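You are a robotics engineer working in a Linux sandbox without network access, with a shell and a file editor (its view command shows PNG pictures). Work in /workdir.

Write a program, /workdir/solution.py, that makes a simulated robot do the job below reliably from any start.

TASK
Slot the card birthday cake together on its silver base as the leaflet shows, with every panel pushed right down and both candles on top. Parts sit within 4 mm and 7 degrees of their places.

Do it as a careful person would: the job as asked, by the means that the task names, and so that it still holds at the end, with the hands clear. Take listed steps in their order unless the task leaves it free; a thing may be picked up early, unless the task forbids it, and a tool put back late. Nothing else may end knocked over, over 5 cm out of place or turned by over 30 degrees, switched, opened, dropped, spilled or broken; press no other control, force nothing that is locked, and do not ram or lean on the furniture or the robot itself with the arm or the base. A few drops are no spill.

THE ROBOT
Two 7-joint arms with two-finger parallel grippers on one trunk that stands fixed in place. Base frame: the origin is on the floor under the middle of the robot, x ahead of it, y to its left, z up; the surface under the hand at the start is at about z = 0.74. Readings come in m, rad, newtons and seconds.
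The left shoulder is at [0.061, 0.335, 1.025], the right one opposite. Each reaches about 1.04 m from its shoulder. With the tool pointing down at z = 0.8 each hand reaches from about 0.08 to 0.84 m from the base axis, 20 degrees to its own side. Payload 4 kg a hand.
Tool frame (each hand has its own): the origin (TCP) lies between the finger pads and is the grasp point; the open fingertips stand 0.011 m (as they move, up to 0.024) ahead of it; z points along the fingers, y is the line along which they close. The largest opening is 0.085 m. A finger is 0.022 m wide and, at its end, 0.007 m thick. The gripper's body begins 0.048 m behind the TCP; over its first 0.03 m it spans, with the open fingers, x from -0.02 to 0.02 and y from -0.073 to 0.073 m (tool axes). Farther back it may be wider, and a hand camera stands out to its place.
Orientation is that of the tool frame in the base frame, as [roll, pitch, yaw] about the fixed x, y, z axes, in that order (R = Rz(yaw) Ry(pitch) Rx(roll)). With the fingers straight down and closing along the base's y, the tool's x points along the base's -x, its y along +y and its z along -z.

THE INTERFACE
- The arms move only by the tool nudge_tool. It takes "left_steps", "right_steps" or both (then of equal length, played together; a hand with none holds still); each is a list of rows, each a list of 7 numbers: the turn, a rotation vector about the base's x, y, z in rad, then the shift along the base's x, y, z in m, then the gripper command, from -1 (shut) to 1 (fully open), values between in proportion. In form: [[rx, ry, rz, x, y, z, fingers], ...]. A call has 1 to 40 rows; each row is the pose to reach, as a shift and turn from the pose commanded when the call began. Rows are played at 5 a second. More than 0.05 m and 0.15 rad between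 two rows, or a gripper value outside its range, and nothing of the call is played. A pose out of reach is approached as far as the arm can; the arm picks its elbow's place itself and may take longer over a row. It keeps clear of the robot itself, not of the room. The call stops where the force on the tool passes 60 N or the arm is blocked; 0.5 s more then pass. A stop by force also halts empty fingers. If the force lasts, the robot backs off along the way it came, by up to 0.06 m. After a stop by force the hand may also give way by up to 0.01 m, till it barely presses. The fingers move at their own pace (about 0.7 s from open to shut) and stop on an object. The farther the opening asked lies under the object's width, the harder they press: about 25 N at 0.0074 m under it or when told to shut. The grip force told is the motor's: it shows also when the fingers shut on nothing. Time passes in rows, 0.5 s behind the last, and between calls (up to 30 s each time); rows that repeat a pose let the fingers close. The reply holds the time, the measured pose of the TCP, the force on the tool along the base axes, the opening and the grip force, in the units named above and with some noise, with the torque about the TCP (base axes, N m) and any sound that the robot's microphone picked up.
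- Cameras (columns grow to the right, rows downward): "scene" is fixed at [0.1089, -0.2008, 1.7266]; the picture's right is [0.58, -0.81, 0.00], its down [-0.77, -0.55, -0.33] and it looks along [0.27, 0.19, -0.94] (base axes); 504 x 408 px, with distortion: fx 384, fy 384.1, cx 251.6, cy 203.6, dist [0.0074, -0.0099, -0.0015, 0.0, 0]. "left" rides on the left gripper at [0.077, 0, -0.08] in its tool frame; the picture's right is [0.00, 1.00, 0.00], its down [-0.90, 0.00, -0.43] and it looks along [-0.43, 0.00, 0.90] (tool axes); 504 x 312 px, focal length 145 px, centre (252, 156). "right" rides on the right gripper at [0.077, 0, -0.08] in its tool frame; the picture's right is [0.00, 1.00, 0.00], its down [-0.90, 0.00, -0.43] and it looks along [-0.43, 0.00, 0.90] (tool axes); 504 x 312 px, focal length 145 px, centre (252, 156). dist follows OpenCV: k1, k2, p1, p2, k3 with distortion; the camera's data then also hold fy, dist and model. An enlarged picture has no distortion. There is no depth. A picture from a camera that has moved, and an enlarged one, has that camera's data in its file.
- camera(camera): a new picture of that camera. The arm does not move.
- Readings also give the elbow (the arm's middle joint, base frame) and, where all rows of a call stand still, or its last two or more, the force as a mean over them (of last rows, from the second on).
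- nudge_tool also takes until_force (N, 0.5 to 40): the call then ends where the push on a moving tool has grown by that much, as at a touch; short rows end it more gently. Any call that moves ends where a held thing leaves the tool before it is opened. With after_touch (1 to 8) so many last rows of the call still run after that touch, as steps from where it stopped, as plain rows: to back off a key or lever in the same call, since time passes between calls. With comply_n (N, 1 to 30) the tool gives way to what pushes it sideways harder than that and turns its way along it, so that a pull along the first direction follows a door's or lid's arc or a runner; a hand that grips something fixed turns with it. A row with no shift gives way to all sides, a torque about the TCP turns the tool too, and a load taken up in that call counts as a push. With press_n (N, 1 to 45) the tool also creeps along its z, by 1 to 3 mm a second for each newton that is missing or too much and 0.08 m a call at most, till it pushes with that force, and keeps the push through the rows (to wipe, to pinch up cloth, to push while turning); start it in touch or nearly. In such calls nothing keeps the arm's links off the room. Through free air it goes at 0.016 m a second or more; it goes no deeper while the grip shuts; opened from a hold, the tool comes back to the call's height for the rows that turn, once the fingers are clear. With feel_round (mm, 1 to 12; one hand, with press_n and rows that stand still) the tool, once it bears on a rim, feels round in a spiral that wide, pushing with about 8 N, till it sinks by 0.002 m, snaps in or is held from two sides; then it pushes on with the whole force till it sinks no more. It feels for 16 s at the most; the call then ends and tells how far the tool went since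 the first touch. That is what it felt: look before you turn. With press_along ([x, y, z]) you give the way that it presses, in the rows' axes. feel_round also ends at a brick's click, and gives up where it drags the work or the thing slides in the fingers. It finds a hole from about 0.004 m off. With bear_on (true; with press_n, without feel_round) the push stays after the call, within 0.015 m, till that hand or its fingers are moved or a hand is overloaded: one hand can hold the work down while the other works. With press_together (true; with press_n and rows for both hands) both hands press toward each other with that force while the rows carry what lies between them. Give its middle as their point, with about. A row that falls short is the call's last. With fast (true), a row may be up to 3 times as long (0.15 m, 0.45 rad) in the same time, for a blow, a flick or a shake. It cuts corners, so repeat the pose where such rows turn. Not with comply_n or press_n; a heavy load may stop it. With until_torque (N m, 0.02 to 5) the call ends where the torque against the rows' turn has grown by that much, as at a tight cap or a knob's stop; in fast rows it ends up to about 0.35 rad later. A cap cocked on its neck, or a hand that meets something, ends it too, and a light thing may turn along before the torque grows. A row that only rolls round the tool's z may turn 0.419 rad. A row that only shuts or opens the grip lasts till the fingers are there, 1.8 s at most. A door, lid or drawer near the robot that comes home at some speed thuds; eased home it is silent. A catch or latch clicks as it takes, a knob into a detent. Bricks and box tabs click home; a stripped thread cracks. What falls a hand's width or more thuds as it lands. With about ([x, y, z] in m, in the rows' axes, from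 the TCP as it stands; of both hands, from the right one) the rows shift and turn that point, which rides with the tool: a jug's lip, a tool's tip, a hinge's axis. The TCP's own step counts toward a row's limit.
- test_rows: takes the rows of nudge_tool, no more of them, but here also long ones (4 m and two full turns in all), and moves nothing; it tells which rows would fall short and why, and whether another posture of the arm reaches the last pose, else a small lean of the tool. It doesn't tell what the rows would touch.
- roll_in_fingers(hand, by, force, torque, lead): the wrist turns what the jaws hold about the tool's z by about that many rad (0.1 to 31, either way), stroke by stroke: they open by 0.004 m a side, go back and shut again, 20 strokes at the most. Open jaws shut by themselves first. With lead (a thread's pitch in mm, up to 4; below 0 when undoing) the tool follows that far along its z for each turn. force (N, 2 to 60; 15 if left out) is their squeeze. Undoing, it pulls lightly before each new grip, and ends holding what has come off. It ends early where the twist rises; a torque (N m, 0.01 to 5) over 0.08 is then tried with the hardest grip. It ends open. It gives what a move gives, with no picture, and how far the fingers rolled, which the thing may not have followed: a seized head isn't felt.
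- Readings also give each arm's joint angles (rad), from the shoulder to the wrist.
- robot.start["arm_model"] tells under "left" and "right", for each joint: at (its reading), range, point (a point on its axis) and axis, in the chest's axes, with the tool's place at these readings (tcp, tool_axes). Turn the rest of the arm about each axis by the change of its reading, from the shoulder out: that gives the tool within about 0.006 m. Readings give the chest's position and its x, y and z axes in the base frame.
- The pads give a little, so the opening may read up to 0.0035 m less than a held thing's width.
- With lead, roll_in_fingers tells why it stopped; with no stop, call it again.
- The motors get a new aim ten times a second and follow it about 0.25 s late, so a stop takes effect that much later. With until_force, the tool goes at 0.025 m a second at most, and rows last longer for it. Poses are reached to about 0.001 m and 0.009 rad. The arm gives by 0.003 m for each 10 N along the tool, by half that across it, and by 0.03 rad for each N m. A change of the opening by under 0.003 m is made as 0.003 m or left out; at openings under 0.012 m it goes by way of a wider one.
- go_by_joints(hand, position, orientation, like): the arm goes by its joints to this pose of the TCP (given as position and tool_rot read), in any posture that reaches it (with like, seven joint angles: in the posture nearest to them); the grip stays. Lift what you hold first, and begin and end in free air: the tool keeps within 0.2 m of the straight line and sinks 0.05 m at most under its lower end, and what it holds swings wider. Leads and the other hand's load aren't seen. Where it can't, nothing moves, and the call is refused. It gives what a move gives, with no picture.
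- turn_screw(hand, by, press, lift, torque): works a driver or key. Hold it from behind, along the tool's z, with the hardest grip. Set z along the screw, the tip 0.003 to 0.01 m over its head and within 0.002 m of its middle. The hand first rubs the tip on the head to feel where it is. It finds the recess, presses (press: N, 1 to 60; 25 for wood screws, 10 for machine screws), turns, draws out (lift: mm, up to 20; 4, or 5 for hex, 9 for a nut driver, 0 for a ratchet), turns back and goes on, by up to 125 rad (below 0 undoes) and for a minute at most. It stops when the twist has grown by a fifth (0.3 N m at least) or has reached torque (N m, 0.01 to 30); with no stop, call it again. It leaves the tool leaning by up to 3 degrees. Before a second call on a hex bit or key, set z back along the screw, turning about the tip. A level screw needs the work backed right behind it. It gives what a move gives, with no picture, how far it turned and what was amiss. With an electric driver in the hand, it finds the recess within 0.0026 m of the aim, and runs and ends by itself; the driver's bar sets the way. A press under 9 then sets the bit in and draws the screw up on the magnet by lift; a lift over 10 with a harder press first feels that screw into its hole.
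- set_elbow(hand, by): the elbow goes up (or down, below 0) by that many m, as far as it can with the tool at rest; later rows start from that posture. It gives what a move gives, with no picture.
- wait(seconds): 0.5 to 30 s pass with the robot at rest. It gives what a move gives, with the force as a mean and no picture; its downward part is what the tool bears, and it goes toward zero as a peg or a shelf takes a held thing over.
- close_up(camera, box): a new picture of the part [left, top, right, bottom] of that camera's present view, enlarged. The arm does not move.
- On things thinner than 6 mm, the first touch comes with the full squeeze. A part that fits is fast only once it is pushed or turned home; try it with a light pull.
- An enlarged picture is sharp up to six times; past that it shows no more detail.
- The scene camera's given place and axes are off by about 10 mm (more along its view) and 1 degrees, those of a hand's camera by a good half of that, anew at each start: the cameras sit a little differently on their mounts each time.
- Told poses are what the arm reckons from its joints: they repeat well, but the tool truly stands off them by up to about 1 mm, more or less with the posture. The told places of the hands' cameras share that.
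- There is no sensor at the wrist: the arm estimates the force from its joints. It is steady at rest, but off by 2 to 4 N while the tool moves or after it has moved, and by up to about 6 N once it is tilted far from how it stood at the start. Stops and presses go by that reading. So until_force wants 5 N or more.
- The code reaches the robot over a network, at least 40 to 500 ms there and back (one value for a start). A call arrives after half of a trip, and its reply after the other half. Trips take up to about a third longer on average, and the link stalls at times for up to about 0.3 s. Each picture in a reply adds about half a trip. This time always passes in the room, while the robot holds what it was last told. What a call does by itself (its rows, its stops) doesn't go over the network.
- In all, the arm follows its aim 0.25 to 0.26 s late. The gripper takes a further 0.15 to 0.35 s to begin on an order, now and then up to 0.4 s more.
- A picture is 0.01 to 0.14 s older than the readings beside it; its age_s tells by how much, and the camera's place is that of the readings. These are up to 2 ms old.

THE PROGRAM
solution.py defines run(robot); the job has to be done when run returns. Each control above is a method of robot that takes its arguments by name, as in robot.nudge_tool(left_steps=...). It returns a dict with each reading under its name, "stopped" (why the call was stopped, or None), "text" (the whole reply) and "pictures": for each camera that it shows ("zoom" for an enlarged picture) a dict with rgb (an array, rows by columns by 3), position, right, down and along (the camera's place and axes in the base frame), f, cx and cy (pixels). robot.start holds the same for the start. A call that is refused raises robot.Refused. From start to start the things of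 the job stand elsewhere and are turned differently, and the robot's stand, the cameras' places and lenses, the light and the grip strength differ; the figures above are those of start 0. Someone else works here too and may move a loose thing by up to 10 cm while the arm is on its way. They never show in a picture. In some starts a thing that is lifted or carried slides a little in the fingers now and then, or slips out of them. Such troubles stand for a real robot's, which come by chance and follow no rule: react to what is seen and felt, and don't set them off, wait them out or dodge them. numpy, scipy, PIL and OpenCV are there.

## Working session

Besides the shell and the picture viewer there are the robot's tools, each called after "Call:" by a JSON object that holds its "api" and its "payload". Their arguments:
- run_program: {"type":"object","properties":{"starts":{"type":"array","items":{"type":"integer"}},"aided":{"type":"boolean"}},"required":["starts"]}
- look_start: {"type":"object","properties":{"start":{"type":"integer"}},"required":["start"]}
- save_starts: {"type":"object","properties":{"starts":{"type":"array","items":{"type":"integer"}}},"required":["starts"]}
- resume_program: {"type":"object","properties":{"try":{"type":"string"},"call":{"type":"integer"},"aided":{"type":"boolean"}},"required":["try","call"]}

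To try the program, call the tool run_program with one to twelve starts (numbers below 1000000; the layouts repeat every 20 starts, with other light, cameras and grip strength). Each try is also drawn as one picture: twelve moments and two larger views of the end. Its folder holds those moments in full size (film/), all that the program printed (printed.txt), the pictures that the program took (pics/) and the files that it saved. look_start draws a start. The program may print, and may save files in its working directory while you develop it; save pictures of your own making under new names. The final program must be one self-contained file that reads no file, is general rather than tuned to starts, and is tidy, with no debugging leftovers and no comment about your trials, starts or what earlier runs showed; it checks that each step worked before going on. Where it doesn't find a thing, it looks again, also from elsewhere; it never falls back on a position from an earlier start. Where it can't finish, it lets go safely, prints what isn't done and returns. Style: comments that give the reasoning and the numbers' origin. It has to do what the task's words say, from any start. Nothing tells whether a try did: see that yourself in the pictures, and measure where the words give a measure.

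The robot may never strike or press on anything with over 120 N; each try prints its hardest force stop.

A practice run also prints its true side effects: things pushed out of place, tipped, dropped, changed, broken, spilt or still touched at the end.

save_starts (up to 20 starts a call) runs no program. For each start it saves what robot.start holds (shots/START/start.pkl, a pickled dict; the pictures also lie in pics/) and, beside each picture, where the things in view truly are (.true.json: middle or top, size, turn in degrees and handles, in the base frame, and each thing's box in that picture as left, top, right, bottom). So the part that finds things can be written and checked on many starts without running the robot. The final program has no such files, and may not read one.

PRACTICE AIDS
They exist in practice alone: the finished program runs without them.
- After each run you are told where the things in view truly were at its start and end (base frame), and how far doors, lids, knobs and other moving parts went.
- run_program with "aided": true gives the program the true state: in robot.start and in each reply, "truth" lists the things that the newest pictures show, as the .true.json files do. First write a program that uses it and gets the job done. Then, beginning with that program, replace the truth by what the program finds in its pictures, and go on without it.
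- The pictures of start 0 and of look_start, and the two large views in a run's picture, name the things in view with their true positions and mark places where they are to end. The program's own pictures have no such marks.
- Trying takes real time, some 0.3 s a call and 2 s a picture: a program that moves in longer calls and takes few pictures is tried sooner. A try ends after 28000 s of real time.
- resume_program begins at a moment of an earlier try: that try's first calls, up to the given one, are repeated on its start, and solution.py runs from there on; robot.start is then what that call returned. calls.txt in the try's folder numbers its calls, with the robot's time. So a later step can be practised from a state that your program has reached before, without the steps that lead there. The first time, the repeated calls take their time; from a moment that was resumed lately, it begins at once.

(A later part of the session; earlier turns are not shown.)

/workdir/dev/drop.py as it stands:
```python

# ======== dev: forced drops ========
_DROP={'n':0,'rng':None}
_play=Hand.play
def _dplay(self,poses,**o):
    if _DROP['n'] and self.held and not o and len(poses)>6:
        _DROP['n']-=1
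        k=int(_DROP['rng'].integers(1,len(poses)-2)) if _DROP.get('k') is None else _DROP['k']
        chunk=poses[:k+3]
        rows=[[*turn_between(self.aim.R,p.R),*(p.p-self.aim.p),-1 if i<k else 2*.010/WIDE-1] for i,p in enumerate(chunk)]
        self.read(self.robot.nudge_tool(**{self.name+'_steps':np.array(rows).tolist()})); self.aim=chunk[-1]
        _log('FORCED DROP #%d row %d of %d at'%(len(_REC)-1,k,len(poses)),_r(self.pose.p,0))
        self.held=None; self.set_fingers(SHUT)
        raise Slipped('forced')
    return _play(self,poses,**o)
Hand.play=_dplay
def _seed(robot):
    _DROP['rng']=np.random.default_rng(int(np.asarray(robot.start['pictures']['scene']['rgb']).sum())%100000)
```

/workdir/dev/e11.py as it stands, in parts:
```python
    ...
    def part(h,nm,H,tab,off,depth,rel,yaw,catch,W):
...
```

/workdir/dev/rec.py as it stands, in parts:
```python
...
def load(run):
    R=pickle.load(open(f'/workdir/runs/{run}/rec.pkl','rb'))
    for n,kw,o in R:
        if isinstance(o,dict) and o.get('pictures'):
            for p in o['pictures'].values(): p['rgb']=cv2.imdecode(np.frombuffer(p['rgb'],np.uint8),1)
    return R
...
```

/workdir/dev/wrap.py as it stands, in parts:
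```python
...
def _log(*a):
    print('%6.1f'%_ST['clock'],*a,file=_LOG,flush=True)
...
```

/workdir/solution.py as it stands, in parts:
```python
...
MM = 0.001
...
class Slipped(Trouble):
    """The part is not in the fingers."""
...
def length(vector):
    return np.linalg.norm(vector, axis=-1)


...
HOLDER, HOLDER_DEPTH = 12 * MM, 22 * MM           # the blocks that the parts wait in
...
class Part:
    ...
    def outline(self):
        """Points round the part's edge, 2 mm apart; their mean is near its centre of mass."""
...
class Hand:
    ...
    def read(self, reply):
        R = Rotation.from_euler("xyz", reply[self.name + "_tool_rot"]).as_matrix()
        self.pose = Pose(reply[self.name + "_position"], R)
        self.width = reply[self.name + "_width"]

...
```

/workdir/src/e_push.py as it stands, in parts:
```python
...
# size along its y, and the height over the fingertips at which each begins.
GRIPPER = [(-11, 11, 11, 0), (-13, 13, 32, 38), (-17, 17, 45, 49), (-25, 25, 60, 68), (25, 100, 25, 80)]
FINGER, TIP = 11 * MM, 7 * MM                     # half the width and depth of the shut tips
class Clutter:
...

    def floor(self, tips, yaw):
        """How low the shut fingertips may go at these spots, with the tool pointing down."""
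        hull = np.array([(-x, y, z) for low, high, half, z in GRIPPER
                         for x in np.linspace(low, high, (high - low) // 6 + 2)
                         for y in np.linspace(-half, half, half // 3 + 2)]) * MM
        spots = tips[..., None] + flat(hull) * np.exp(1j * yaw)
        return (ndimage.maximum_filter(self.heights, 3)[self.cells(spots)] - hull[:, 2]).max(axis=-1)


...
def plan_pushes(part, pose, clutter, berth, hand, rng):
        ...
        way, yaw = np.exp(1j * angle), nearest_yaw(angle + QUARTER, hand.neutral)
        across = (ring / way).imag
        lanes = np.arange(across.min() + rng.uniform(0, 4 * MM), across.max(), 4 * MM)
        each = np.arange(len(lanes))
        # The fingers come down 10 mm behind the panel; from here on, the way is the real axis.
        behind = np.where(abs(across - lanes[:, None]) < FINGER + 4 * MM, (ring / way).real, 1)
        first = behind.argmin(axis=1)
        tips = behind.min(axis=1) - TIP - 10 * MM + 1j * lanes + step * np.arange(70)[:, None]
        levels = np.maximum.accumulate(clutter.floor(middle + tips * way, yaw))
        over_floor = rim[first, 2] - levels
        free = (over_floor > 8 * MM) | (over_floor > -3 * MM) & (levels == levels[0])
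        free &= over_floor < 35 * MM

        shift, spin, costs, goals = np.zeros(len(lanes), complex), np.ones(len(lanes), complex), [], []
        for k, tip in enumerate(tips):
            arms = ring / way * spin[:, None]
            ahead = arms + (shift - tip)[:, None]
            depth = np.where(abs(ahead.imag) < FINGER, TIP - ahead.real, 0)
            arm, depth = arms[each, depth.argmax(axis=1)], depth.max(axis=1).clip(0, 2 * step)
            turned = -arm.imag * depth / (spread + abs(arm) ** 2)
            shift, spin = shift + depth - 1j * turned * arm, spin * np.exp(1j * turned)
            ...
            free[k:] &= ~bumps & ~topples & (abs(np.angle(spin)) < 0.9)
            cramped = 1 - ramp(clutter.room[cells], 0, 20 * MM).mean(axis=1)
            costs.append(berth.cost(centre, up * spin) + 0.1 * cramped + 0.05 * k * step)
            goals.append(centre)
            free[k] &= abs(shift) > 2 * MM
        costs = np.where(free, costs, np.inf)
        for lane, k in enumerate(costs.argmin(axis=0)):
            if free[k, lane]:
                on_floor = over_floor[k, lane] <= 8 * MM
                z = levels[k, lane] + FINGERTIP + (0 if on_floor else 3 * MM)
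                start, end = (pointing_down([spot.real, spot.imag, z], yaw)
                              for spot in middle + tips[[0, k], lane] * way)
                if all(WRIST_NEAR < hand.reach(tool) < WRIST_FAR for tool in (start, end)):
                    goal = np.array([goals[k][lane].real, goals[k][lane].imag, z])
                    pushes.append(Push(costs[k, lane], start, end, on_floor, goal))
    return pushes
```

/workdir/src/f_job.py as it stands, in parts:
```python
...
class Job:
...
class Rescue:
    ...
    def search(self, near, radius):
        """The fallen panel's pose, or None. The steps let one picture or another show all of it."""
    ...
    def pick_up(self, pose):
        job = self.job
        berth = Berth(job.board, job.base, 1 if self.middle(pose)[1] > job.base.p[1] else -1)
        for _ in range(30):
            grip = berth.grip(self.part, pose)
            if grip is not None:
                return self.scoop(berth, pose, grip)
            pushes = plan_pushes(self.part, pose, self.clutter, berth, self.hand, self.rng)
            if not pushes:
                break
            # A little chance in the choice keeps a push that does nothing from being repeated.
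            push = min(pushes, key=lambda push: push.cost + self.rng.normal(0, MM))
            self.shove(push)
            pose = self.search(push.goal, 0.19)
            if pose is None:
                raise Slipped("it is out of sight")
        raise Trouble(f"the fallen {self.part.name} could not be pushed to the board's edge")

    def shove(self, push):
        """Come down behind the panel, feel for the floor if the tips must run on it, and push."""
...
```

```bash
cd /workdir && awk '/FORCED/{f=1} f' runs/033_start1/log.txt | grep -v unwind | head -50 | cut -c1-170; echo; awk '/FORCED/{f=1} f' runs/033_start7/log.txt | grep -v unwind | head -24 | cut -c1-170
```

```text
 155.5 FORCED DROP #86 row 8 of 12 at [434.0, 16.0, 953.0]
 157.2 TROUBLE #87 forced
 167.5 #91 match_fallen at [448.0, 81.0, 793.0] up -5 tilt 28 score 0.74 err [-2.4, 0.3, 0.5] tyaw -95.0 ttilt 27 
 168.9 #93 match_fallen at [448.0, 81.0, 793.0] up -5 tilt 28 score 0.71 err [-2.1, 0.1, 0.8] tyaw -95.0 ttilt 27 
 175.4 #95 push short 0.0 lat [0.35, 0.1] F [0.5, 0.3, 1.2]  
 178.3 #96 push short 6.5 lat [-2.18, 103.24] F [0.7, 0.9, 2.4] stop 
 180.1 #97 shove left [483.0, 52.0, 824.0] -> [352.0, 97.0] floor True goal [347.0, 129.0] cost 134 
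 190.8 #100 match_fallen None 
 192.1 #102 match_fallen None 
 200.4 #105 match_fallen at [423.0, 99.0, 763.0] up -38 tilt 78 score 0.91 err [-0.6, 0.1, 1.5] tyaw -128.0 ttilt 76 
 201.6 #107 match_fallen at [423.0, 99.0, 763.0] up -37 tilt 76 score 0.90 err [-0.6, 0.5, 1.8] tyaw -128.0 ttilt 76 
 209.5 #109 push short 0.1 lat [-0.58, -0.04] F [-0.6, 0.0, -0.6]  
 214.5 #110 push short 0.0 lat [0.11, -0.09] F [1.7, -0.3, 1.2]  
 216.4 #111 shove left [400.0, 29.0, 765.0] -> [339.0, 106.0] floor False goal [398.0, 135.0] cost 110 
 219.1 #113 match_fallen at [423.0, 102.0, 762.0] up -48 tilt 76 score 0.91 err [-0.4, 0.7, 1.6] tyaw -138.0 ttilt 74 
 220.3 #115 match_fallen at [423.0, 101.0, 762.0] up -48 tilt 74 score 0.91 err [-0.4, 0.4, 1.6] tyaw -138.0 ttilt 74 
 228.0 #117 push short -0.2 lat [0.08, 0.06] F [0.1, 0.3, -0.1]  
 233.9 #118 push short 0.3 lat [-0.03, 0.01] F [0.9, -0.8, 0.1]  
 235.9 #119 shove left [407.0, 30.0, 770.0] -> [352.0, 134.0] floor True goal [410.0, 161.0] cost 73 
 238.0 #121 match_fallen at [423.0, 101.0, 762.0] up -48 tilt 74 score 0.91 err [-0.3, 0.3, 1.8] tyaw -138.0 ttilt 74 
 239.4 #123 match_fallen at [423.0, 102.0, 763.0] up -48 tilt 74 score 0.90 err [-0.3, 0.5, 2.0] tyaw -138.0 ttilt 74 
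 247.1 #125 push short -0.2 lat [-0.05, 0.12] F [0.0, 1.2, 1.0]  
 253.3 #126 push short -0.1 lat [0.28, -0.4] F [-0.9, 0.1, 0.9]  
 255.2 #127 shove left [404.0, 33.0, 770.0] -> [347.0, 143.0] floor True goal [412.0, 156.0] cost 81 
 257.3 #129 match_fallen at [423.0, 102.0, 762.0] up -48 tilt 76 score 0.91 err [-0.2, 0.6, 1.7] tyaw -138.0 ttilt 74 
 258.7 #131 match_fallen at [422.0, 102.0, 763.0] up -48 tilt 74 score 0.90 err [-0.6, 0.6, 2.1] tyaw -138.0 ttilt 74 
 266.4 #133 push short -0.3 lat [-0.01, -0.12] F [0.5, 0.8, 1.0]  
 272.2 #134 push short 0.0 lat [-0.21, 0.52] F [0.0, -0.7, -0.4]  
 274.2 #135 shove left [406.0, 32.0, 770.0] -> [352.0, 133.0] floor True goal [410.0, 162.0] cost 74 
 276.3 #137 match_fallen at [423.0, 102.0, 762.0] up -48 tilt 76 score 0.90 err [-0.4, 0.4, 1.7] tyaw -138.0 ttilt 74 
 277.7 #139 match_fallen at [423.0, 102.0, 763.0] up -48 tilt 74 score 0.90 err [-0.4, 0.6, 2.0] tyaw -138.0 ttilt 74 
 285.5 #141 push short -0.2 lat [0.09, 0.1] F [0.0, 0.3, -0.3]  
 291.4 #142 push short 0.0 lat [-0.06, -0.04] F [1.1, 0.0, -1.0]  
 293.4 #143 shove left [407.0, 30.0, 770.0] -> [352.0, 134.0] floor True goal [409.0, 161.0] cost 73 
 295.6 #145 match_fallen at [423.0, 101.0, 762.0] up -48 tilt 74 score 0.91 err [-0.2, 0.4, 1.9] tyaw -138.0 ttilt 74 
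 296.8 #147 match_fallen at [423.0, 101.0, 762.0] up -48 tilt 74 score 0.90 err [-0.2, 0.3, 1.9] tyaw -138.0 ttilt 74 
 304.6 #149 push short 0.1 lat [-0.24, 0.0] F [0.1, 0.2, 0.7]  
 310.3 #150 push short -0.1 lat [0.17, -0.03] F [0.1, -0.1, 0.3]  
 312.3 #151 shove left [407.0, 30.0, 770.0] -> [356.0, 127.0] floor True goal [410.0, 163.0] cost 72 
 314.5 #153 match_fallen at [423.0, 102.0, 762.0] up -48 tilt 74 score 0.90 err [-0.3, 0.6, 1.8] tyaw -138.0 ttilt 74 
 315.7 #155 match_fallen at [423.0, 102.0, 762.0] up -48 tilt 74 score 0.91 err [-0.3, 0.5, 1.8] tyaw -138.0 ttilt 74 
 323.4 #157 push short 0.0 lat [-0.23, -0.51] F [0.5, 1.2, 1.4]  
 330.0 #158 push short 0.6 lat [-0.23, 0.41] F [0.1, -0.6, 0.3]  
 332.0 #159 shove left [406.0, 32.0, 770.0] -> [343.0, 150.0] floor True goal [410.0, 161.0] cost 76 
 334.1 #161 match_fallen at [423.0, 102.0, 762.0] up -48 tilt 74 score 0.90 err [-0.2, 0.6, 1.9] tyaw -138.0 ttilt 74 
 335.3 #163 match_fallen at [423.0, 102.0, 763.0] up -48 tilt 74 score 0.91 err [-0.5, 0.4, 2.1] tyaw -138.0 ttilt 74 
 343.2 #165 push short -0.4 lat [0.55, 0.08] F [-0.4, 0.4, 0.5]  
 348.9 #166 push short 0.0 lat [0.05, -0.13] F [2.2, -0.6, 0.3]  
 350.9 #167 shove left [410.0, 28.0, 770.0] -> [357.0, 128.0] floor True goal [409.0, 167.0] cost 67 
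 353.1 #169 match_fallen at [423.0, 102.0, 762.0] up -48 tilt 74 score 0.90 err [-0.2, 0.7, 1.7] tyaw -138.0 ttilt 74 

 161.6 FORCED DROP #88 row 8 of 12 at [537.0, 17.0, 954.0]
 163.5 TROUBLE #89 forced
 173.7 #93 match_fallen at [501.0, 87.0, 762.0] up -178 tilt 96 score 0.86 err [-0.0, 0.1, 0.9] tyaw -89.0 ttilt 97 
 175.4 #95 match_fallen at [501.0, 87.0, 763.0] up -178 tilt 96 score 0.90 err [0.1, -0.1, 1.5] tyaw -89.0 ttilt 97 
 183.0 #97 push short 0.2 lat [0.28, -0.41] F [1.1, -2.0, 0.7]  
 189.8 #98 push short -0.1 lat [0.06, -0.67] F [-1.0, -0.7, 0.8]  
 191.8 #99 shove left [520.0, 1.0, 771.0] -> [549.0, 134.0] floor True goal [484.0, 180.0] cost 93 
 193.8 #101 match_fallen at [497.0, 87.0, 763.0] up -166 tilt 96 score 0.90 err [-0.0, -0.7, 1.5] tyaw -77.0 ttilt 96 
 195.4 #103 match_fallen at [497.0, 87.0, 763.0] up -167 tilt 96 score 0.90 err [-0.2, -0.7, 1.4] tyaw -77.0 ttilt 96 
 203.1 #105 push short -0.2 lat [-0.03, 0.0] F [0.2, -0.6, 0.9]  
 209.9 #106 push short -0.0 lat [-0.09, -0.01] F [-0.1, -0.8, -0.2]  
 211.9 #107 shove left [532.0, 6.0, 771.0] -> [534.0, 142.0] floor True goal [462.0, 176.0] cost 65 
 213.9 #109 match_fallen None 
 215.3 #111 match_fallen None 
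 217.1 #113 match_fallen at [495.0, 86.0, 763.0] up -159 tilt 94 score 0.88 err [-0.2, -0.5, 1.4] tyaw -70.0 ttilt 95 
 219.0 #115 match_fallen at [496.0, 86.0, 763.0] up -159 tilt 94 score 0.89 err [0.3, -0.4, 1.5] tyaw -70.0 ttilt 95 
 226.6 #117 push short -0.5 lat [-0.17, 0.4] F [-0.3, -1.5, 0.0]  
 233.4 #118 push short -0.0 lat [0.01, 0.57] F [0.1, -1.6, 0.1]  
 235.4 #119 shove left [535.0, 8.0, 771.0] -> [520.0, 145.0] floor True goal [451.0, 184.0] cost 63 
 237.4 #121 match_fallen at [494.0, 85.0, 763.0] up -154 tilt 94 score 0.86 err [-0.1, -0.4, 1.7] tyaw -64.0 ttilt 94 
 239.1 #123 match_fallen at [495.0, 85.0, 763.0] up -154 tilt 94 score 0.90 err [0.1, -0.5, 1.9] tyaw -64.0 ttilt 94 
 246.7 #125 push short -0.3 lat [0.4, -0.33] F [0.3, -0.5, 0.8]  
 252.1 #126 push short 0.1 lat [0.3, -0.0] F [-0.8, -1.6, -0.1]  
 254.1 #127 shove left [533.0, 8.0, 771.0] -> [511.0, 109.0] floor True goal [460.0, 167.0] cost 83 
```

```bash
cd /workdir && python - <<'EOF'
s=open('src/e_push.py').read()
s=s.replace("(25, 100, 25, 80)]","(25, 100, 25, 85)]")
s=s.replace('''    def floor(self, tips, yaw):
        """How low the shut fingertips may go at these spots, with the tool pointing down."""
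        hull = np.array([(-x, y, z) for low, high, half, z in GRIPPER''','''    def floor(self, tips, yaw, boxes):
        """How low the fingertips may go at these spots for these boxes to stay 2 mm clear."""
        hull = np.array([(-x, y, z) for low, high, half, z in boxes''')
s=s.replace('''        levels = np.maximum.accumulate(clutter.floor(middle + tips * way, yaw))
        over_floor = rim[first, 2] - levels
        free = (over_floor > 8 * MM) | (over_floor > -3 * MM) & (levels == levels[0])
        free &= over_floor < 35 * MM
''','''        levels = np.maximum.accumulate(clutter.floor(middle + tips * way, yaw, GRIPPER))
        ground = clutter.floor(middle + tips[0] * way, yaw, GRIPPER[:1])
        on_ground = (levels == ground) & (ground < clutter.board + HOLDER + MM)
        edge = rim[first, 2] - levels             # how far up the fingers it is met
        free = (edge < 35 * MM) & (edge > np.where(on_ground, -3 * MM, 8 * MM))
''')
s=s.replace("on_floor = over_floor[k, lane] <= 8 * MM","on_floor = edge[k, lane] <= 8 * MM")
open('src/e_push.py','w').write(s)
s=open('src/f_job.py').read()
s=s.replace('''        for _ in range(30):
            grip''','''        chance = MM
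        for _ in range(30):
            grip''')
s=s.replace('''            # A little chance in the choice keeps a push that does nothing from being repeated.
            push = min(pushes, key=lambda push: push.cost + self.rng.normal(0, MM))
            self.shove(push)
            pose = self.search(push.goal, 0.19)
            if pose is None:
                raise Slipped("it is out of sight")
''','''            push = min(pushes, key=lambda push: push.cost + self.rng.normal(0, chance))
            self.shove(push)
            before, pose = pose, self.search(push.goal, 0.19)
            if pose is None:
                raise Slipped("it is out of sight")
            # After a push that did nothing, more chance in the choice brings another kind.
            moved = length(pose(self.part.outline()) - before(self.part.outline())).mean()
            chance = MM if moved > 4 * MM else chance + 0.01
''')
open('src/f_job.py','w').write(s)
EOF
cat > dev/x4.py <<'EOF'
# forced drops in a whole job: each listed part is dropped once on its first carry
_take=Job.take
def _dtake(job,part,pose):
    _take(job,part,pose)
    k=job.parts.index(part)
    if k in _DROP['which']: _DROP['which'].remove(k); _DROP['n']=1
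Job.take=_dtake
_run2=run
def run(robot):
    _seed(robot); rng=_DROP['rng']
    _DROP['which']=[int(rng.integers(0,3)),int(rng.integers(3,5)),int(rng.integers(5,10))]
    _log('drops',_DROP['which'])
    _run2(robot)
EOF
cat > dev/rs.sh <<'EOF'
#!/bin/bash
# rescue log of a run
awk '/FORCED|slipped out/{f=1} /^ *[0-9.]+ #[0-9]+ add /{if(f)print; f=0} f' /workdir/runs/$1/log.txt | grep -vE "unwind|track_base|note " | awk '/ push short/{s=s" ["$5" "($NF=="stop"?"STOP":"")"]"; next} {print $0 s; s=""}' | sed 's/\.0,/,/g; s/\.0\]/]/g' | cut -c1-190
EOF
chmod +x dev/rs.sh; cat src/*.py dev/wrap.py dev/drop.py dev/x4.py > solution.py
```

```text
(no output)
```

Call:
{"api": "run_program", "payload": {"starts": [1,7], "aided": true}}

```text
start 1: the program ran to its end; ended at 582 s after 255 calls; force stops 0; side effects: cake pink3 is still touched; picture: runs/034_start1/film.png
truly, at the start (base frame, m): low pink card panel middle [0.328, 0.305, 0.771], turned -90.0 degrees; medium pink card panel middle [0.497, 0.305, 0.785], turned -90.0 degrees; tall pink card panel middle [0.553, 0.305, 0.798], turned -90.0 degrees; medium pink card panel middle [0.441, 0.305, 0.785], turned -90.0 degrees; low pink card panel middle [0.384, 0.305, 0.771], turned -90.0 degrees; low cream card panel middle [0.384, -0.275, 0.767], turned -90.0 degrees; medium cream card panel middle [0.44, -0.275, 0.781], turned -90.0 degrees; tall cream card panel middle [0.552, -0.275, 0.794], turned -90.0 degrees; medium cream card panel middle [0.496, -0.275, 0.781], turned -90.0 degrees; low cream card panel middle [0.328, -0.275, 0.767], turned -90.0 degrees; card candle middle [0.325, 0.055, 0.777], turned -90.0 degrees; card candle middle [0.325, -0.025, 0.777], turned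 -90.0 degrees; slotted silver base middle [0.465, 0.015, 0.756], turned -90.0 degrees; blue project board middle [0.44, 0.015, 0.751], turned -90.0 degrees; birthday cake leaflet middle [0.76, 0.061, 0.873], turned -88.0 degrees
truly, at the end (base frame, m): low pink card panel middle [0.328, 0.305, 0.771], turned -90.0 degrees; medium pink card panel middle [0.471, 0.021, 0.788], turned -79.0 degrees; tall pink card panel middle [0.442, 0.015, 0.801], turned -79.0 degrees; medium pink card panel middle [0.294, 0.191, 1.032], turned 166.0 degrees; low pink card panel middle [0.384, 0.305, 0.771], turned -90.0 degrees; low cream card panel middle [0.384, -0.275, 0.767], turned -90.0 degrees; medium cream card panel middle [0.44, -0.275, 0.781], turned -90.0 degrees; tall cream card panel middle [0.552, -0.275, 0.794], turned -90.0 degrees; medium cream card panel middle [0.496, -0.275, 0.781], turned -90.0 degrees; low cream card panel middle [0.328, -0.275, 0.767], turned -90.0 degrees; card candle middle [0.325, 0.055, 0.777], turned -90.0 degrees; card candle middle [0.325, -0.025, 0.777], turned -90.0 degrees; slotted silver base middle [0.442, 0.015, 0.756], turned -79.0 degrees; blue project board middle [0.44, 0.015, 0.751], turned -90.0 degrees; birthday cake leaflet middle [0.76, 0.061, 0.873], turned -88.0 degrees
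Stopped: it found no way there; nothing moved.
Not done: medium pink panel, low pink panel, low pink panel, tall cream panel, medium cream panel, medium cream panel, low cream panel, low cream panel, candle, candle

start 7: the program ran to its end; ended at 351 s after 157 calls; force stops 0; side effects: cake pink3 is still touched; picture: runs/034_start7/film.png
truly, at the start (base frame, m): low pink card panel middle [0.428, 0.305, 0.771], turned -90.0 degrees; medium pink card panel middle [0.597, 0.305, 0.785], turned -90.0 degrees; tall pink card panel middle [0.653, 0.305, 0.798], turned -90.0 degrees; medium pink card panel middle [0.541, 0.305, 0.785], turned -90.0 degrees; low pink card panel middle [0.484, 0.305, 0.771], turned -90.0 degrees; low cream card panel middle [0.484, -0.275, 0.767], turned -90.0 degrees; medium cream card panel middle [0.54, -0.275, 0.781], turned -90.0 degrees; tall cream card panel middle [0.652, -0.275, 0.794], turned -90.0 degrees; medium cream card panel middle [0.596, -0.275, 0.781], turned -90.0 degrees; low cream card panel middle [0.428, -0.275, 0.767], turned -90.0 degrees; card candle middle [0.425, 0.055, 0.777], turned -90.0 degrees; card candle middle [0.425, -0.025, 0.777], turned -90.0 degrees; slotted silver base middle [0.565, 0.015, 0.756], turned -90.0 degrees; blue project board middle [0.54, 0.015, 0.751], turned -90.0 degrees; birthday cake leaflet middle [0.851, -0.047, 0.873], turned -95.0 degrees
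truly, at the end (base frame, m): low pink card panel middle [0.428, 0.305, 0.771], turned -90.0 degrees; medium pink card panel middle [0.595, 0.016, 0.788], turned -90.0 degrees; tall pink card panel middle [0.565, 0.016, 0.801], turned -90.0 degrees; medium pink card panel middle [0.394, 0.168, 1.032], turned 167.0 degrees; low pink card panel middle [0.484, 0.305, 0.771], turned -90.0 degrees; low cream card panel middle [0.484, -0.275, 0.767], turned -90.0 degrees; medium cream card panel middle [0.54, -0.275, 0.781], turned -90.0 degrees; tall cream card panel middle [0.652, -0.275, 0.794], turned -90.0 degrees; medium cream card panel middle [0.596, -0.275, 0.781], turned -90.0 degrees; low cream card panel middle [0.428, -0.275, 0.767], turned -90.0 degrees; card candle middle [0.425, 0.055, 0.777], turned -90.0 degrees; card candle middle [0.425, -0.025, 0.777], turned -90.0 degrees; blue project board middle [0.54, 0.015, 0.751], turned -90.0 degrees; slotted silver base middle [0.565, 0.016, 0.756], turned -90.0 degrees
Stopped: it found no way there; nothing moved.
Not done: medium pink panel, low pink panel, low pink panel, tall cream panel, medium cream panel, medium cream panel, low cream panel, low cream panel, candle, candle
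```

```bash
cd /workdir && dev/rs.sh 034_start1 | head -70; echo; dev/rs.sh 034_start7 | head -70
```

```text
 166.2 FORCED DROP #91 row 8 of 12 at [433, 16, 952]
 167.2 TROUBLE #92 forced
 178.0 #96 match_fallen at [449, 76, 794] up -5 tilt 26 score 0.75 err [-1.4, -0.5, 0.9] tyaw -95.0 ttilt 26 
 179.3 #98 match_fallen at [449, 75, 794] up -5 tilt 26 score 0.74 err [-1.3, -0.6, 1.2] tyaw -95.0 ttilt 26 
 194.5 #102 shove left [437, -11, 785] -> [415, 125] floor False goal [464, 188] cost 160  [-0.1 ] [-0.1 ]
 195.9 #104 match_fallen at [439, 122, 775] up -1 tilt 54 score 0.85 err [-1, -0.1, 1.5] tyaw -95.0 ttilt 54 
 197.4 #106 match_fallen at [439, 122, 775] up -1 tilt 54 score 0.87 err [-0.9, -0.4, 1.5] tyaw -95.0 ttilt 54 
 211.9 #110 shove left [422, 35, 768] -> [398, 134] floor False goal [449, 196] cost 160  [-0.6 ] [-0.3 ]
 213.5 #112 match_fallen at [440, 135, 760] up -4 tilt 88 score 0.90 err [0.1, -0.1, 1.5] tyaw -94.0 ttilt 89 
 215.1 #114 match_fallen at [439, 135, 760] up -4 tilt 88 score 0.90 err [0, -0.4, 1.4] tyaw -94.0 ttilt 89 
 233.3 #118 shove left [492, 104, 762] -> [354, 113] floor True goal [339, 163] cost 102  [3.6 ] [-0.2 ]
 244.9 #121 match_fallen at [373, 142, 753] up -18 tilt 90 score 0.90 err [-0, 1.5, 1.5] tyaw -108.0 ttilt 90 
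 246.1 #123 match_fallen at [374, 142, 753] up -18 tilt 90 score 0.89 err [0.2, 1.2, 1.6] tyaw -108.0 ttilt 90 
 256.9 #126 shove right [380, 71, 750] -> [302, 120] floor True goal [339, 173] cost 66  [15.3 STOP]
 261.1 #128 match_fallen at [374, 142, 753] up -18 tilt 90 score 0.91 err [0.2, 1.3, 1.7] tyaw -108.0 ttilt 90 
 262.3 #130 match_fallen at [373, 142, 752] up -18 tilt 90 score 0.90 err [-0.1, 1.2, 1.4] tyaw -108.0 ttilt 90 
 273.1 #133 shove right [379, 70, 750] -> [301, 119] floor True goal [338, 172] cost 66  [15.4 STOP]
 277.4 #135 match_fallen at [373, 142, 752] up -18 tilt 90 score 0.89 err [-0.2, 1.3, 1.3] tyaw -108.0 ttilt 90 
 278.5 #137 match_fallen at [373, 142, 752] up -18 tilt 90 score 0.88 err [-0.1, 1.3, 1.5] tyaw -108.0 ttilt 90 
 289.4 #140 shove right [375, 64, 750] -> [285, 120] floor True goal [336, 164] cost 70  [15.4 STOP]
 293.6 #142 match_fallen at [373, 142, 753] up -18 tilt 90 score 0.90 err [-0.1, 1.4, 1.5] tyaw -108.0 ttilt 90 
 294.7 #144 match_fallen at [374, 142, 752] up -18 tilt 90 score 0.88 err [0, 1.2, 1.2] tyaw -108.0 ttilt 90 
 305.5 #147 shove right [381, 73, 750] -> [308, 118] floor True goal [340, 175] cost 67  [15.5 STOP]
 309.9 #149 match_fallen at [374, 142, 752] up -18 tilt 90 score 0.89 err [0.1, 1.2, 1.3] tyaw -108.0 ttilt 90 
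 311.1 #151 match_fallen at [373, 142, 753] up -18 tilt 90 score 0.88 err [-0, 1.3, 1.6] tyaw -108.0 ttilt 90 
 321.8 #154 shove right [378, 69, 750] -> [288, 125] floor True goal [339, 169] cost 67  [15.4 STOP]
 326.0 #156 match_fallen at [373, 142, 752] up -18 tilt 90 score 0.91 err [-0.1, 1.3, 1.5] tyaw -108.0 ttilt 90 
 327.1 #158 match_fallen at [374, 142, 753] up -18 tilt 90 score 0.90 err [0.2, 1.3, 1.6] tyaw -108.0 ttilt 90 
 341.6 #162 shove right [433, 144, 750] -> [405, 162] floor True goal [355, 148] cost 150  [3.5 ] [2.2 ]
 346.2 #164 match_fallen at [355, 149, 752] up -12 tilt 90 score 0.90 err [0, 0.7, 1.5] tyaw -102.0 ttilt 90 
 357.4 #167 shove right [368, 79, 750] -> [288, 120] floor True goal [318, 177] cost 101  [9.4 STOP]
 361.9 #169 match_fallen at [356, 149, 752] up -12 tilt 90 score 0.90 err [0.3, 0.9, 1.4] tyaw -102.0 ttilt 90 
 363.1 #171 match_fallen at [356, 149, 753] up -12 tilt 90 score 0.89 err [0.3, 0.8, 1.6] tyaw -102.0 ttilt 90 
 377.8 #175 shove right [370, 83, 750] -> [295, 121] floor True goal [318, 182] cost 108  [3.5 ] [1.3 STOP]
 382.0 #177 match_fallen at [322, 166, 752] up -15 tilt 90 score 0.88 err [0.6, 0.6, 1.4] tyaw -105.0 ttilt 90 
 395.8 #181 shove right [295, 226, 750] -> [395, 199] floor True goal [371, 148] cost 101  [3.4 ] [2.4 STOP]
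 399.8 #183 match_fallen at [328, 161, 752] up -22 tilt 92 score 0.89 err [-0.2, 0.7, 0.9] tyaw -112.0 ttilt 90 
 401.0 #185 match_fallen at [328, 161, 752] up -22 tilt 90 score 0.88 err [-0.2, 0.8, 1.2] tyaw -112.0 ttilt 90 
 417.8 #189 shove right [304, 220, 750] -> [405, 206] floor True goal [384, 157] cost 91  [3.3 ] [2.6 STOP]
 422.6 #191 match_fallen at [371, 145, 752] up -55 tilt 90 score 0.89 err [-0.6, 0.5, 1.3] tyaw -145.0 ttilt 90 
 433.5 #194 shove right [370, 76, 750] -> [295, 142] floor True goal [338, 182] cost 28  [9.6 STOP]
 437.2 #196 match_fallen at [371, 145, 752] up -55 tilt 90 score 0.88 err [0.1, 0.6, 1.5] tyaw -145.0 ttilt 90 
 438.4 #198 match_fallen at [371, 145, 752] up -55 tilt 90 score 0.88 err [-0.1, 0.8, 1.4] tyaw -145.0 ttilt 90 
 449.1 #201 shove right [370, 75, 750] -> [295, 141] floor True goal [338, 182] cost 28  [9.7 STOP]
 452.9 #203 match_fallen at [371, 145, 752] up -55 tilt 90 score 0.89 err [0, 0.8, 1.3] tyaw -145.0 ttilt 90 
 454.3 #205 match_fallen at [371, 145, 753] up -55 tilt 90 score 0.89 err [-0.1, 0.6, 1.5] tyaw -145.0 ttilt 90 
 465.2 #208 shove right [370, 75, 750] -> [295, 141] floor True goal [338, 182] cost 28  [9.6 STOP]
 469.0 #210 match_fallen at [371, 145, 753] up -55 tilt 90 score 0.88 err [-0.1, 0.7, 1.5] tyaw -145.0 ttilt 90 
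 470.1 #212 match_fallen at [371, 145, 753] up -55 tilt 90 score 0.90 err [0.1, 0.4, 1.7] tyaw -145.0 ttilt 90 
 483.1 #216 shove right [334, 88, 750] -> [286, 159] floor True goal [350, 180] cost 33  [3.4 ] [0.6 STOP]
 485.9 #218 match_fallen at [366, 153, 753] up -59 tilt 90 score 0.88 err [-0.3, 0.9, 1.6] tyaw -149.0 ttilt 90 
 487.1 #220 match_fallen at [366, 153, 753] up -59 tilt 90 score 0.89 err [-0.2, 0.8, 1.7] tyaw -149.0 ttilt 90 
 503.0 #224 shove right [359, 83, 750] -> [294, 148] floor True goal [340, 188] cost 31  [3.6 ] [0.4 ]
 506.1 #226 match_fallen at [332, 202, 752] up -73 tilt 90 score 0.85 err [-0.5, 0.9, 1.4] tyaw -163.0 ttilt 90 
 520.7 #230 shove right [399, 191, 750] -> [350, 161] floor True goal [293, 194] cost 12  [3.4 ] [3.0 STOP]
 523.6 #232 match_fallen at [308, 193, 752] up -80 tilt 90 score 0.88 err [0, 1.1, 1.4] tyaw -170.0 ttilt 90 
 537.2 #236 shove right [373, 172, 750] -> [338, 156] floor True goal [289, 191] cost 18  [3.5 ] [0.5 STOP]
 540.4 #238 match_fallen at [300, 190, 752] up -81 tilt 90 score 0.89 err [0.1, 0.5, 1.1] tyaw -171.0 ttilt 90 
 553.3 #242 shove right [242, 152, 743] -> [231, 180] floor False goal [295, 197] cost 17  [0.1 ] [0.0 ]
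 555.3 #244 match_fallen at [293, 192, 753] up -101 tilt 90 score 0.89 err [0.2, 1.2, 1.7] tyaw 169.0 ttilt 90 
 580.1 REFUSED go_by_joints it found no way there; nothing moved [4.9 STOP] [0.1 ]
 580.1 REFUSED go_by_joints it found no way there; nothing moved

 159.9 FORCED DROP #86 row 8 of 12 at [536, 15, 953]
 161.9 TROUBLE #87 forced
 172.1 #91 match_fallen at [531, 106, 763] up -36 tilt 82 score 0.87 err [0.7, -0.1, 1.8] tyaw -127.0 ttilt 81 
 173.7 #93 match_fallen at [531, 106, 763] up -36 tilt 82 score 0.88 err [0.4, -0.2, 1.9] tyaw -127.0 ttilt 81 
 190.2 #97 shove left [596, 103, 762] -> [501, 173] floor True goal [460, 134] cost 196  [3.3 ] [-0.2 ]
 192.7 #99 match_fallen at [484, 124, 759] up -6 tilt 82 score 0.90 err [0.5, -0.5, 1.9] tyaw -96.0 ttilt 81 
 207.6 #103 shove left [459, 39, 753] -> [447, 126] floor False goal [497, 188] cost 135  [-0.5 ] [0.0 ]
 209.1 #105 match_fallen at [484, 131, 753] up -8 tilt 90 score 0.90 err [0.8, -0.4, 2.3] tyaw -98.0 ttilt 90 
 210.9 #107 match_fallen at [485, 131, 753] up -8 tilt 88 score 0.89 err [1.2, -0.1, 2.4] tyaw -98.0 ttilt 90 
 225.7 #111 shove left [456, 47, 750] -> [448, 122] floor True goal [497, 186] cost 137  [3.3 ] [1.1 ]
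 227.2 #113 match_fallen at [484, 192, 753] up -13 tilt 90 score 0.89 err [0.5, -0.3, 2] tyaw -103.0 ttilt 90 
 242.9 #117 shove left [498, 125, 750] -> [442, 124] floor True goal [453, 190] cost 99  [3.2 ] [2.1 ]
 247.6 #119 match_fallen at [456, 190, 753] up -24 tilt 90 score 0.87 err [1.1, -0.7, 2] tyaw -114.0 ttilt 90 
 263.9 #123 shove left [522, 202, 750] -> [458, 122] floor True goal [396, 148] cost 90  [3.2 ] [0.8 ]
 267.2 #125 match_fallen at [436, 177, 753] up -33 tilt 90 score 0.87 err [0.3, -1, 2.2] tyaw -123.0 ttilt 90 
 268.6 #127 match_fallen at [436, 177, 753] up -33 tilt 90 score 0.87 err [0.3, -0.8, 2.4] tyaw -123.0 ttilt 90 
 285.6 #131 shove left [422, 107, 750] -> [333, 165] floor True goal [397, 201] cost 51  [3.5 STOP] [-0.4 ]
 289.3 #133 match_fallen at [402, 193, 753] up -83 tilt 90 score 0.89 err [0.4, -1.2, 2.1] tyaw -173.0 ttilt 90 
 304.1 #137 shove left [442, 142, 750] -> [399, 148] floor True goal [388, 197] cost 19  [3.1 ] [0.9 ]
 308.5 #139 match_fallen at [397, 196, 753] up -88 tilt 90 score 0.90 err [0.2, -0.5, 2.1] tyaw -178.0 ttilt 90 
 322.0 #143 shove left [407, 250, 750] -> [419, 210] floor True goal [401, 167] cost 13  [3.5 STOP] [0.4 STOP]
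 323.4 #145 match_fallen at [394, 170, 753] up -100 tilt 90 score 0.89 err [0.3, -0.6, 2.2] tyaw 170.0 ttilt 90 
 349.2 REFUSED go_by_joints it found no way there; nothing moved [5.4 STOP] [-1.0 ]
 349.2 REFUSED go_by_joints it found no way there; nothing moved
```

```bash
cd /workdir && cat > dev/t18.py <<'EOF'
import sys,pickle,numpy as np
for run in sys.argv[1:]:
    R=pickle.load(open(f'/workdir/runs/{run}/rec.pkl','rb'))
    for i,(n,k,o) in enumerate(R):
        if n=='nudge_tool' and 'until_force' in k and isinstance(o,dict):
            h='left' if 'left_steps' in k else 'right'; rows=np.array(k[h+'_steps']); z=o[h+'_position'][2]-.024
            if rows[-1,6]==-1 and z<.765 and o[h+'_width']<.001:
                print(run,i,h,'down' if rows[-1,5]<-.01 else 'drag z0 %.1f'%(rows[-1,5]*1e3),'z %.1f'%((z-(.75 if z<.757 else .762))*1e3),o[h+'_ft_force'],'stop' if o['stopped'] else '')
EOF
python dev/t18.py 034_start1 034_start7 | grep -v "z [0-9]\.[0-9] .*xx"
```

```text
034_start1 116 left down z -0.2 [-1.2, 0.9, 9.3] 
034_start1 117 left drag z0 3.1 z -0.9 [1.3, 0.8, 0.1] 
034_start1 125 right down z -0.5 [0.6, -0.5, 2.1] stop
034_start1 132 right down z -0.4 [1.4, -1.3, 1.7] stop
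034_start1 139 right down z -0.4 [-0.8, -0.3, 1.9] stop
034_start1 146 right down z -0.3 [0.5, 0.3, 1.2] stop
034_start1 153 right down z -0.4 [0.4, -0.7, 2.6] stop
034_start1 160 right down z -0.3 [0.2, -2.4, 5.9] 
034_start1 161 right drag z0 3.0 z 1.4 [3.4, -0.3, 5.0] 
034_start1 166 right down z 5.6 [-0.1, -1.0, 2.2] stop
034_start1 173 right down z -0.3 [-3.6, 0.6, 5.5] 
034_start1 174 right drag z0 3.0 z 0.5 [-1.2, 1.4, 1.6] stop
034_start1 179 right down z -0.4 [-2.9, -0.6, 5.7] 
034_start1 180 right drag z0 2.9 z 1.5 [1.8, 1.1, 3.7] stop
034_start1 187 right down z -0.5 [-1.1, -1.4, 5.1] 
034_start1 188 right drag z0 2.8 z 1.6 [0.3, 0.7, -1.2] stop
034_start1 193 right down z 5.8 [-0.7, 1.7, 1.3] stop
034_start1 200 right down z 5.9 [-0.2, -1.5, 2.2] stop
034_start1 207 right down z 5.8 [-0.9, -0.8, 1.2] stop
034_start1 214 right down z -0.4 [-1.7, -0.7, 7.3] 
034_start1 215 right drag z0 2.9 z -0.3 [-0.7, 0.7, 0.6] stop
034_start1 222 right down z -0.2 [0.0, -0.5, 7.4] 
034_start1 223 right drag z0 3.1 z -0.3 [1.7, -2.1, 4.3] 
034_start1 228 right down z -0.4 [-1.0, 0.3, 5.6] 
034_start1 229 right drag z0 2.9 z 2.1 [0.4, 0.2, 0.2] stop
034_start1 234 right down z -0.3 [-1.1, -1.5, 6.2] 
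034_start1 235 right drag z0 3.0 z -0.3 [0.3, -0.1, 0.0] stop
034_start1 240 right down z -6.7 [1.1, 1.7, -0.4] 
034_start1 241 right drag z0 1.0 z -5.8 [0.8, 1.1, -1.3] 
034_start7 95 left down z -0.3 [-1.2, -0.5, 5.5] 
034_start7 96 left drag z0 2.8 z -1.0 [0.7, -1.8, 0.5] 
034_start7 101 left down z 2.9 [-0.2, -1.0, 0.3] 
034_start7 102 left drag z0 1.0 z 4.4 [0.2, -0.8, -0.2] 
034_start7 109 left down z -0.3 [-1.7, -0.4, 8.0] 
034_start7 110 left drag z0 2.8 z 0.3 [0.5, -1.7, 2.5] 
034_start7 115 left down z -0.4 [-2.4, -0.5, 6.4] 
034_start7 116 left drag z0 2.7 z 1.2 [1.4, -1.1, 4.4] 
034_start7 121 left down z -0.4 [-0.5, 0.2, 6.4] 
034_start7 122 left drag z0 2.7 z -0.1 [0.7, -0.9, 2.8] 
034_start7 129 left down z -0.1 [0.0, -0.7, 0.5] stop
034_start7 130 left drag z0 -0.5 z -1.0 [0.6, -0.7, -0.2] 
034_start7 135 left down z -0.5 [-0.3, -0.2, 7.1] 
034_start7 136 left drag z0 2.6 z -0.1 [2.0, 0.6, 2.0] 
034_start7 141 left down z -0.1 [0.3, -1.1, 0.2] stop
034_start7 142 left drag z0 -0.5 z -0.2 [0.3, -1.3, 0.5] stop
```

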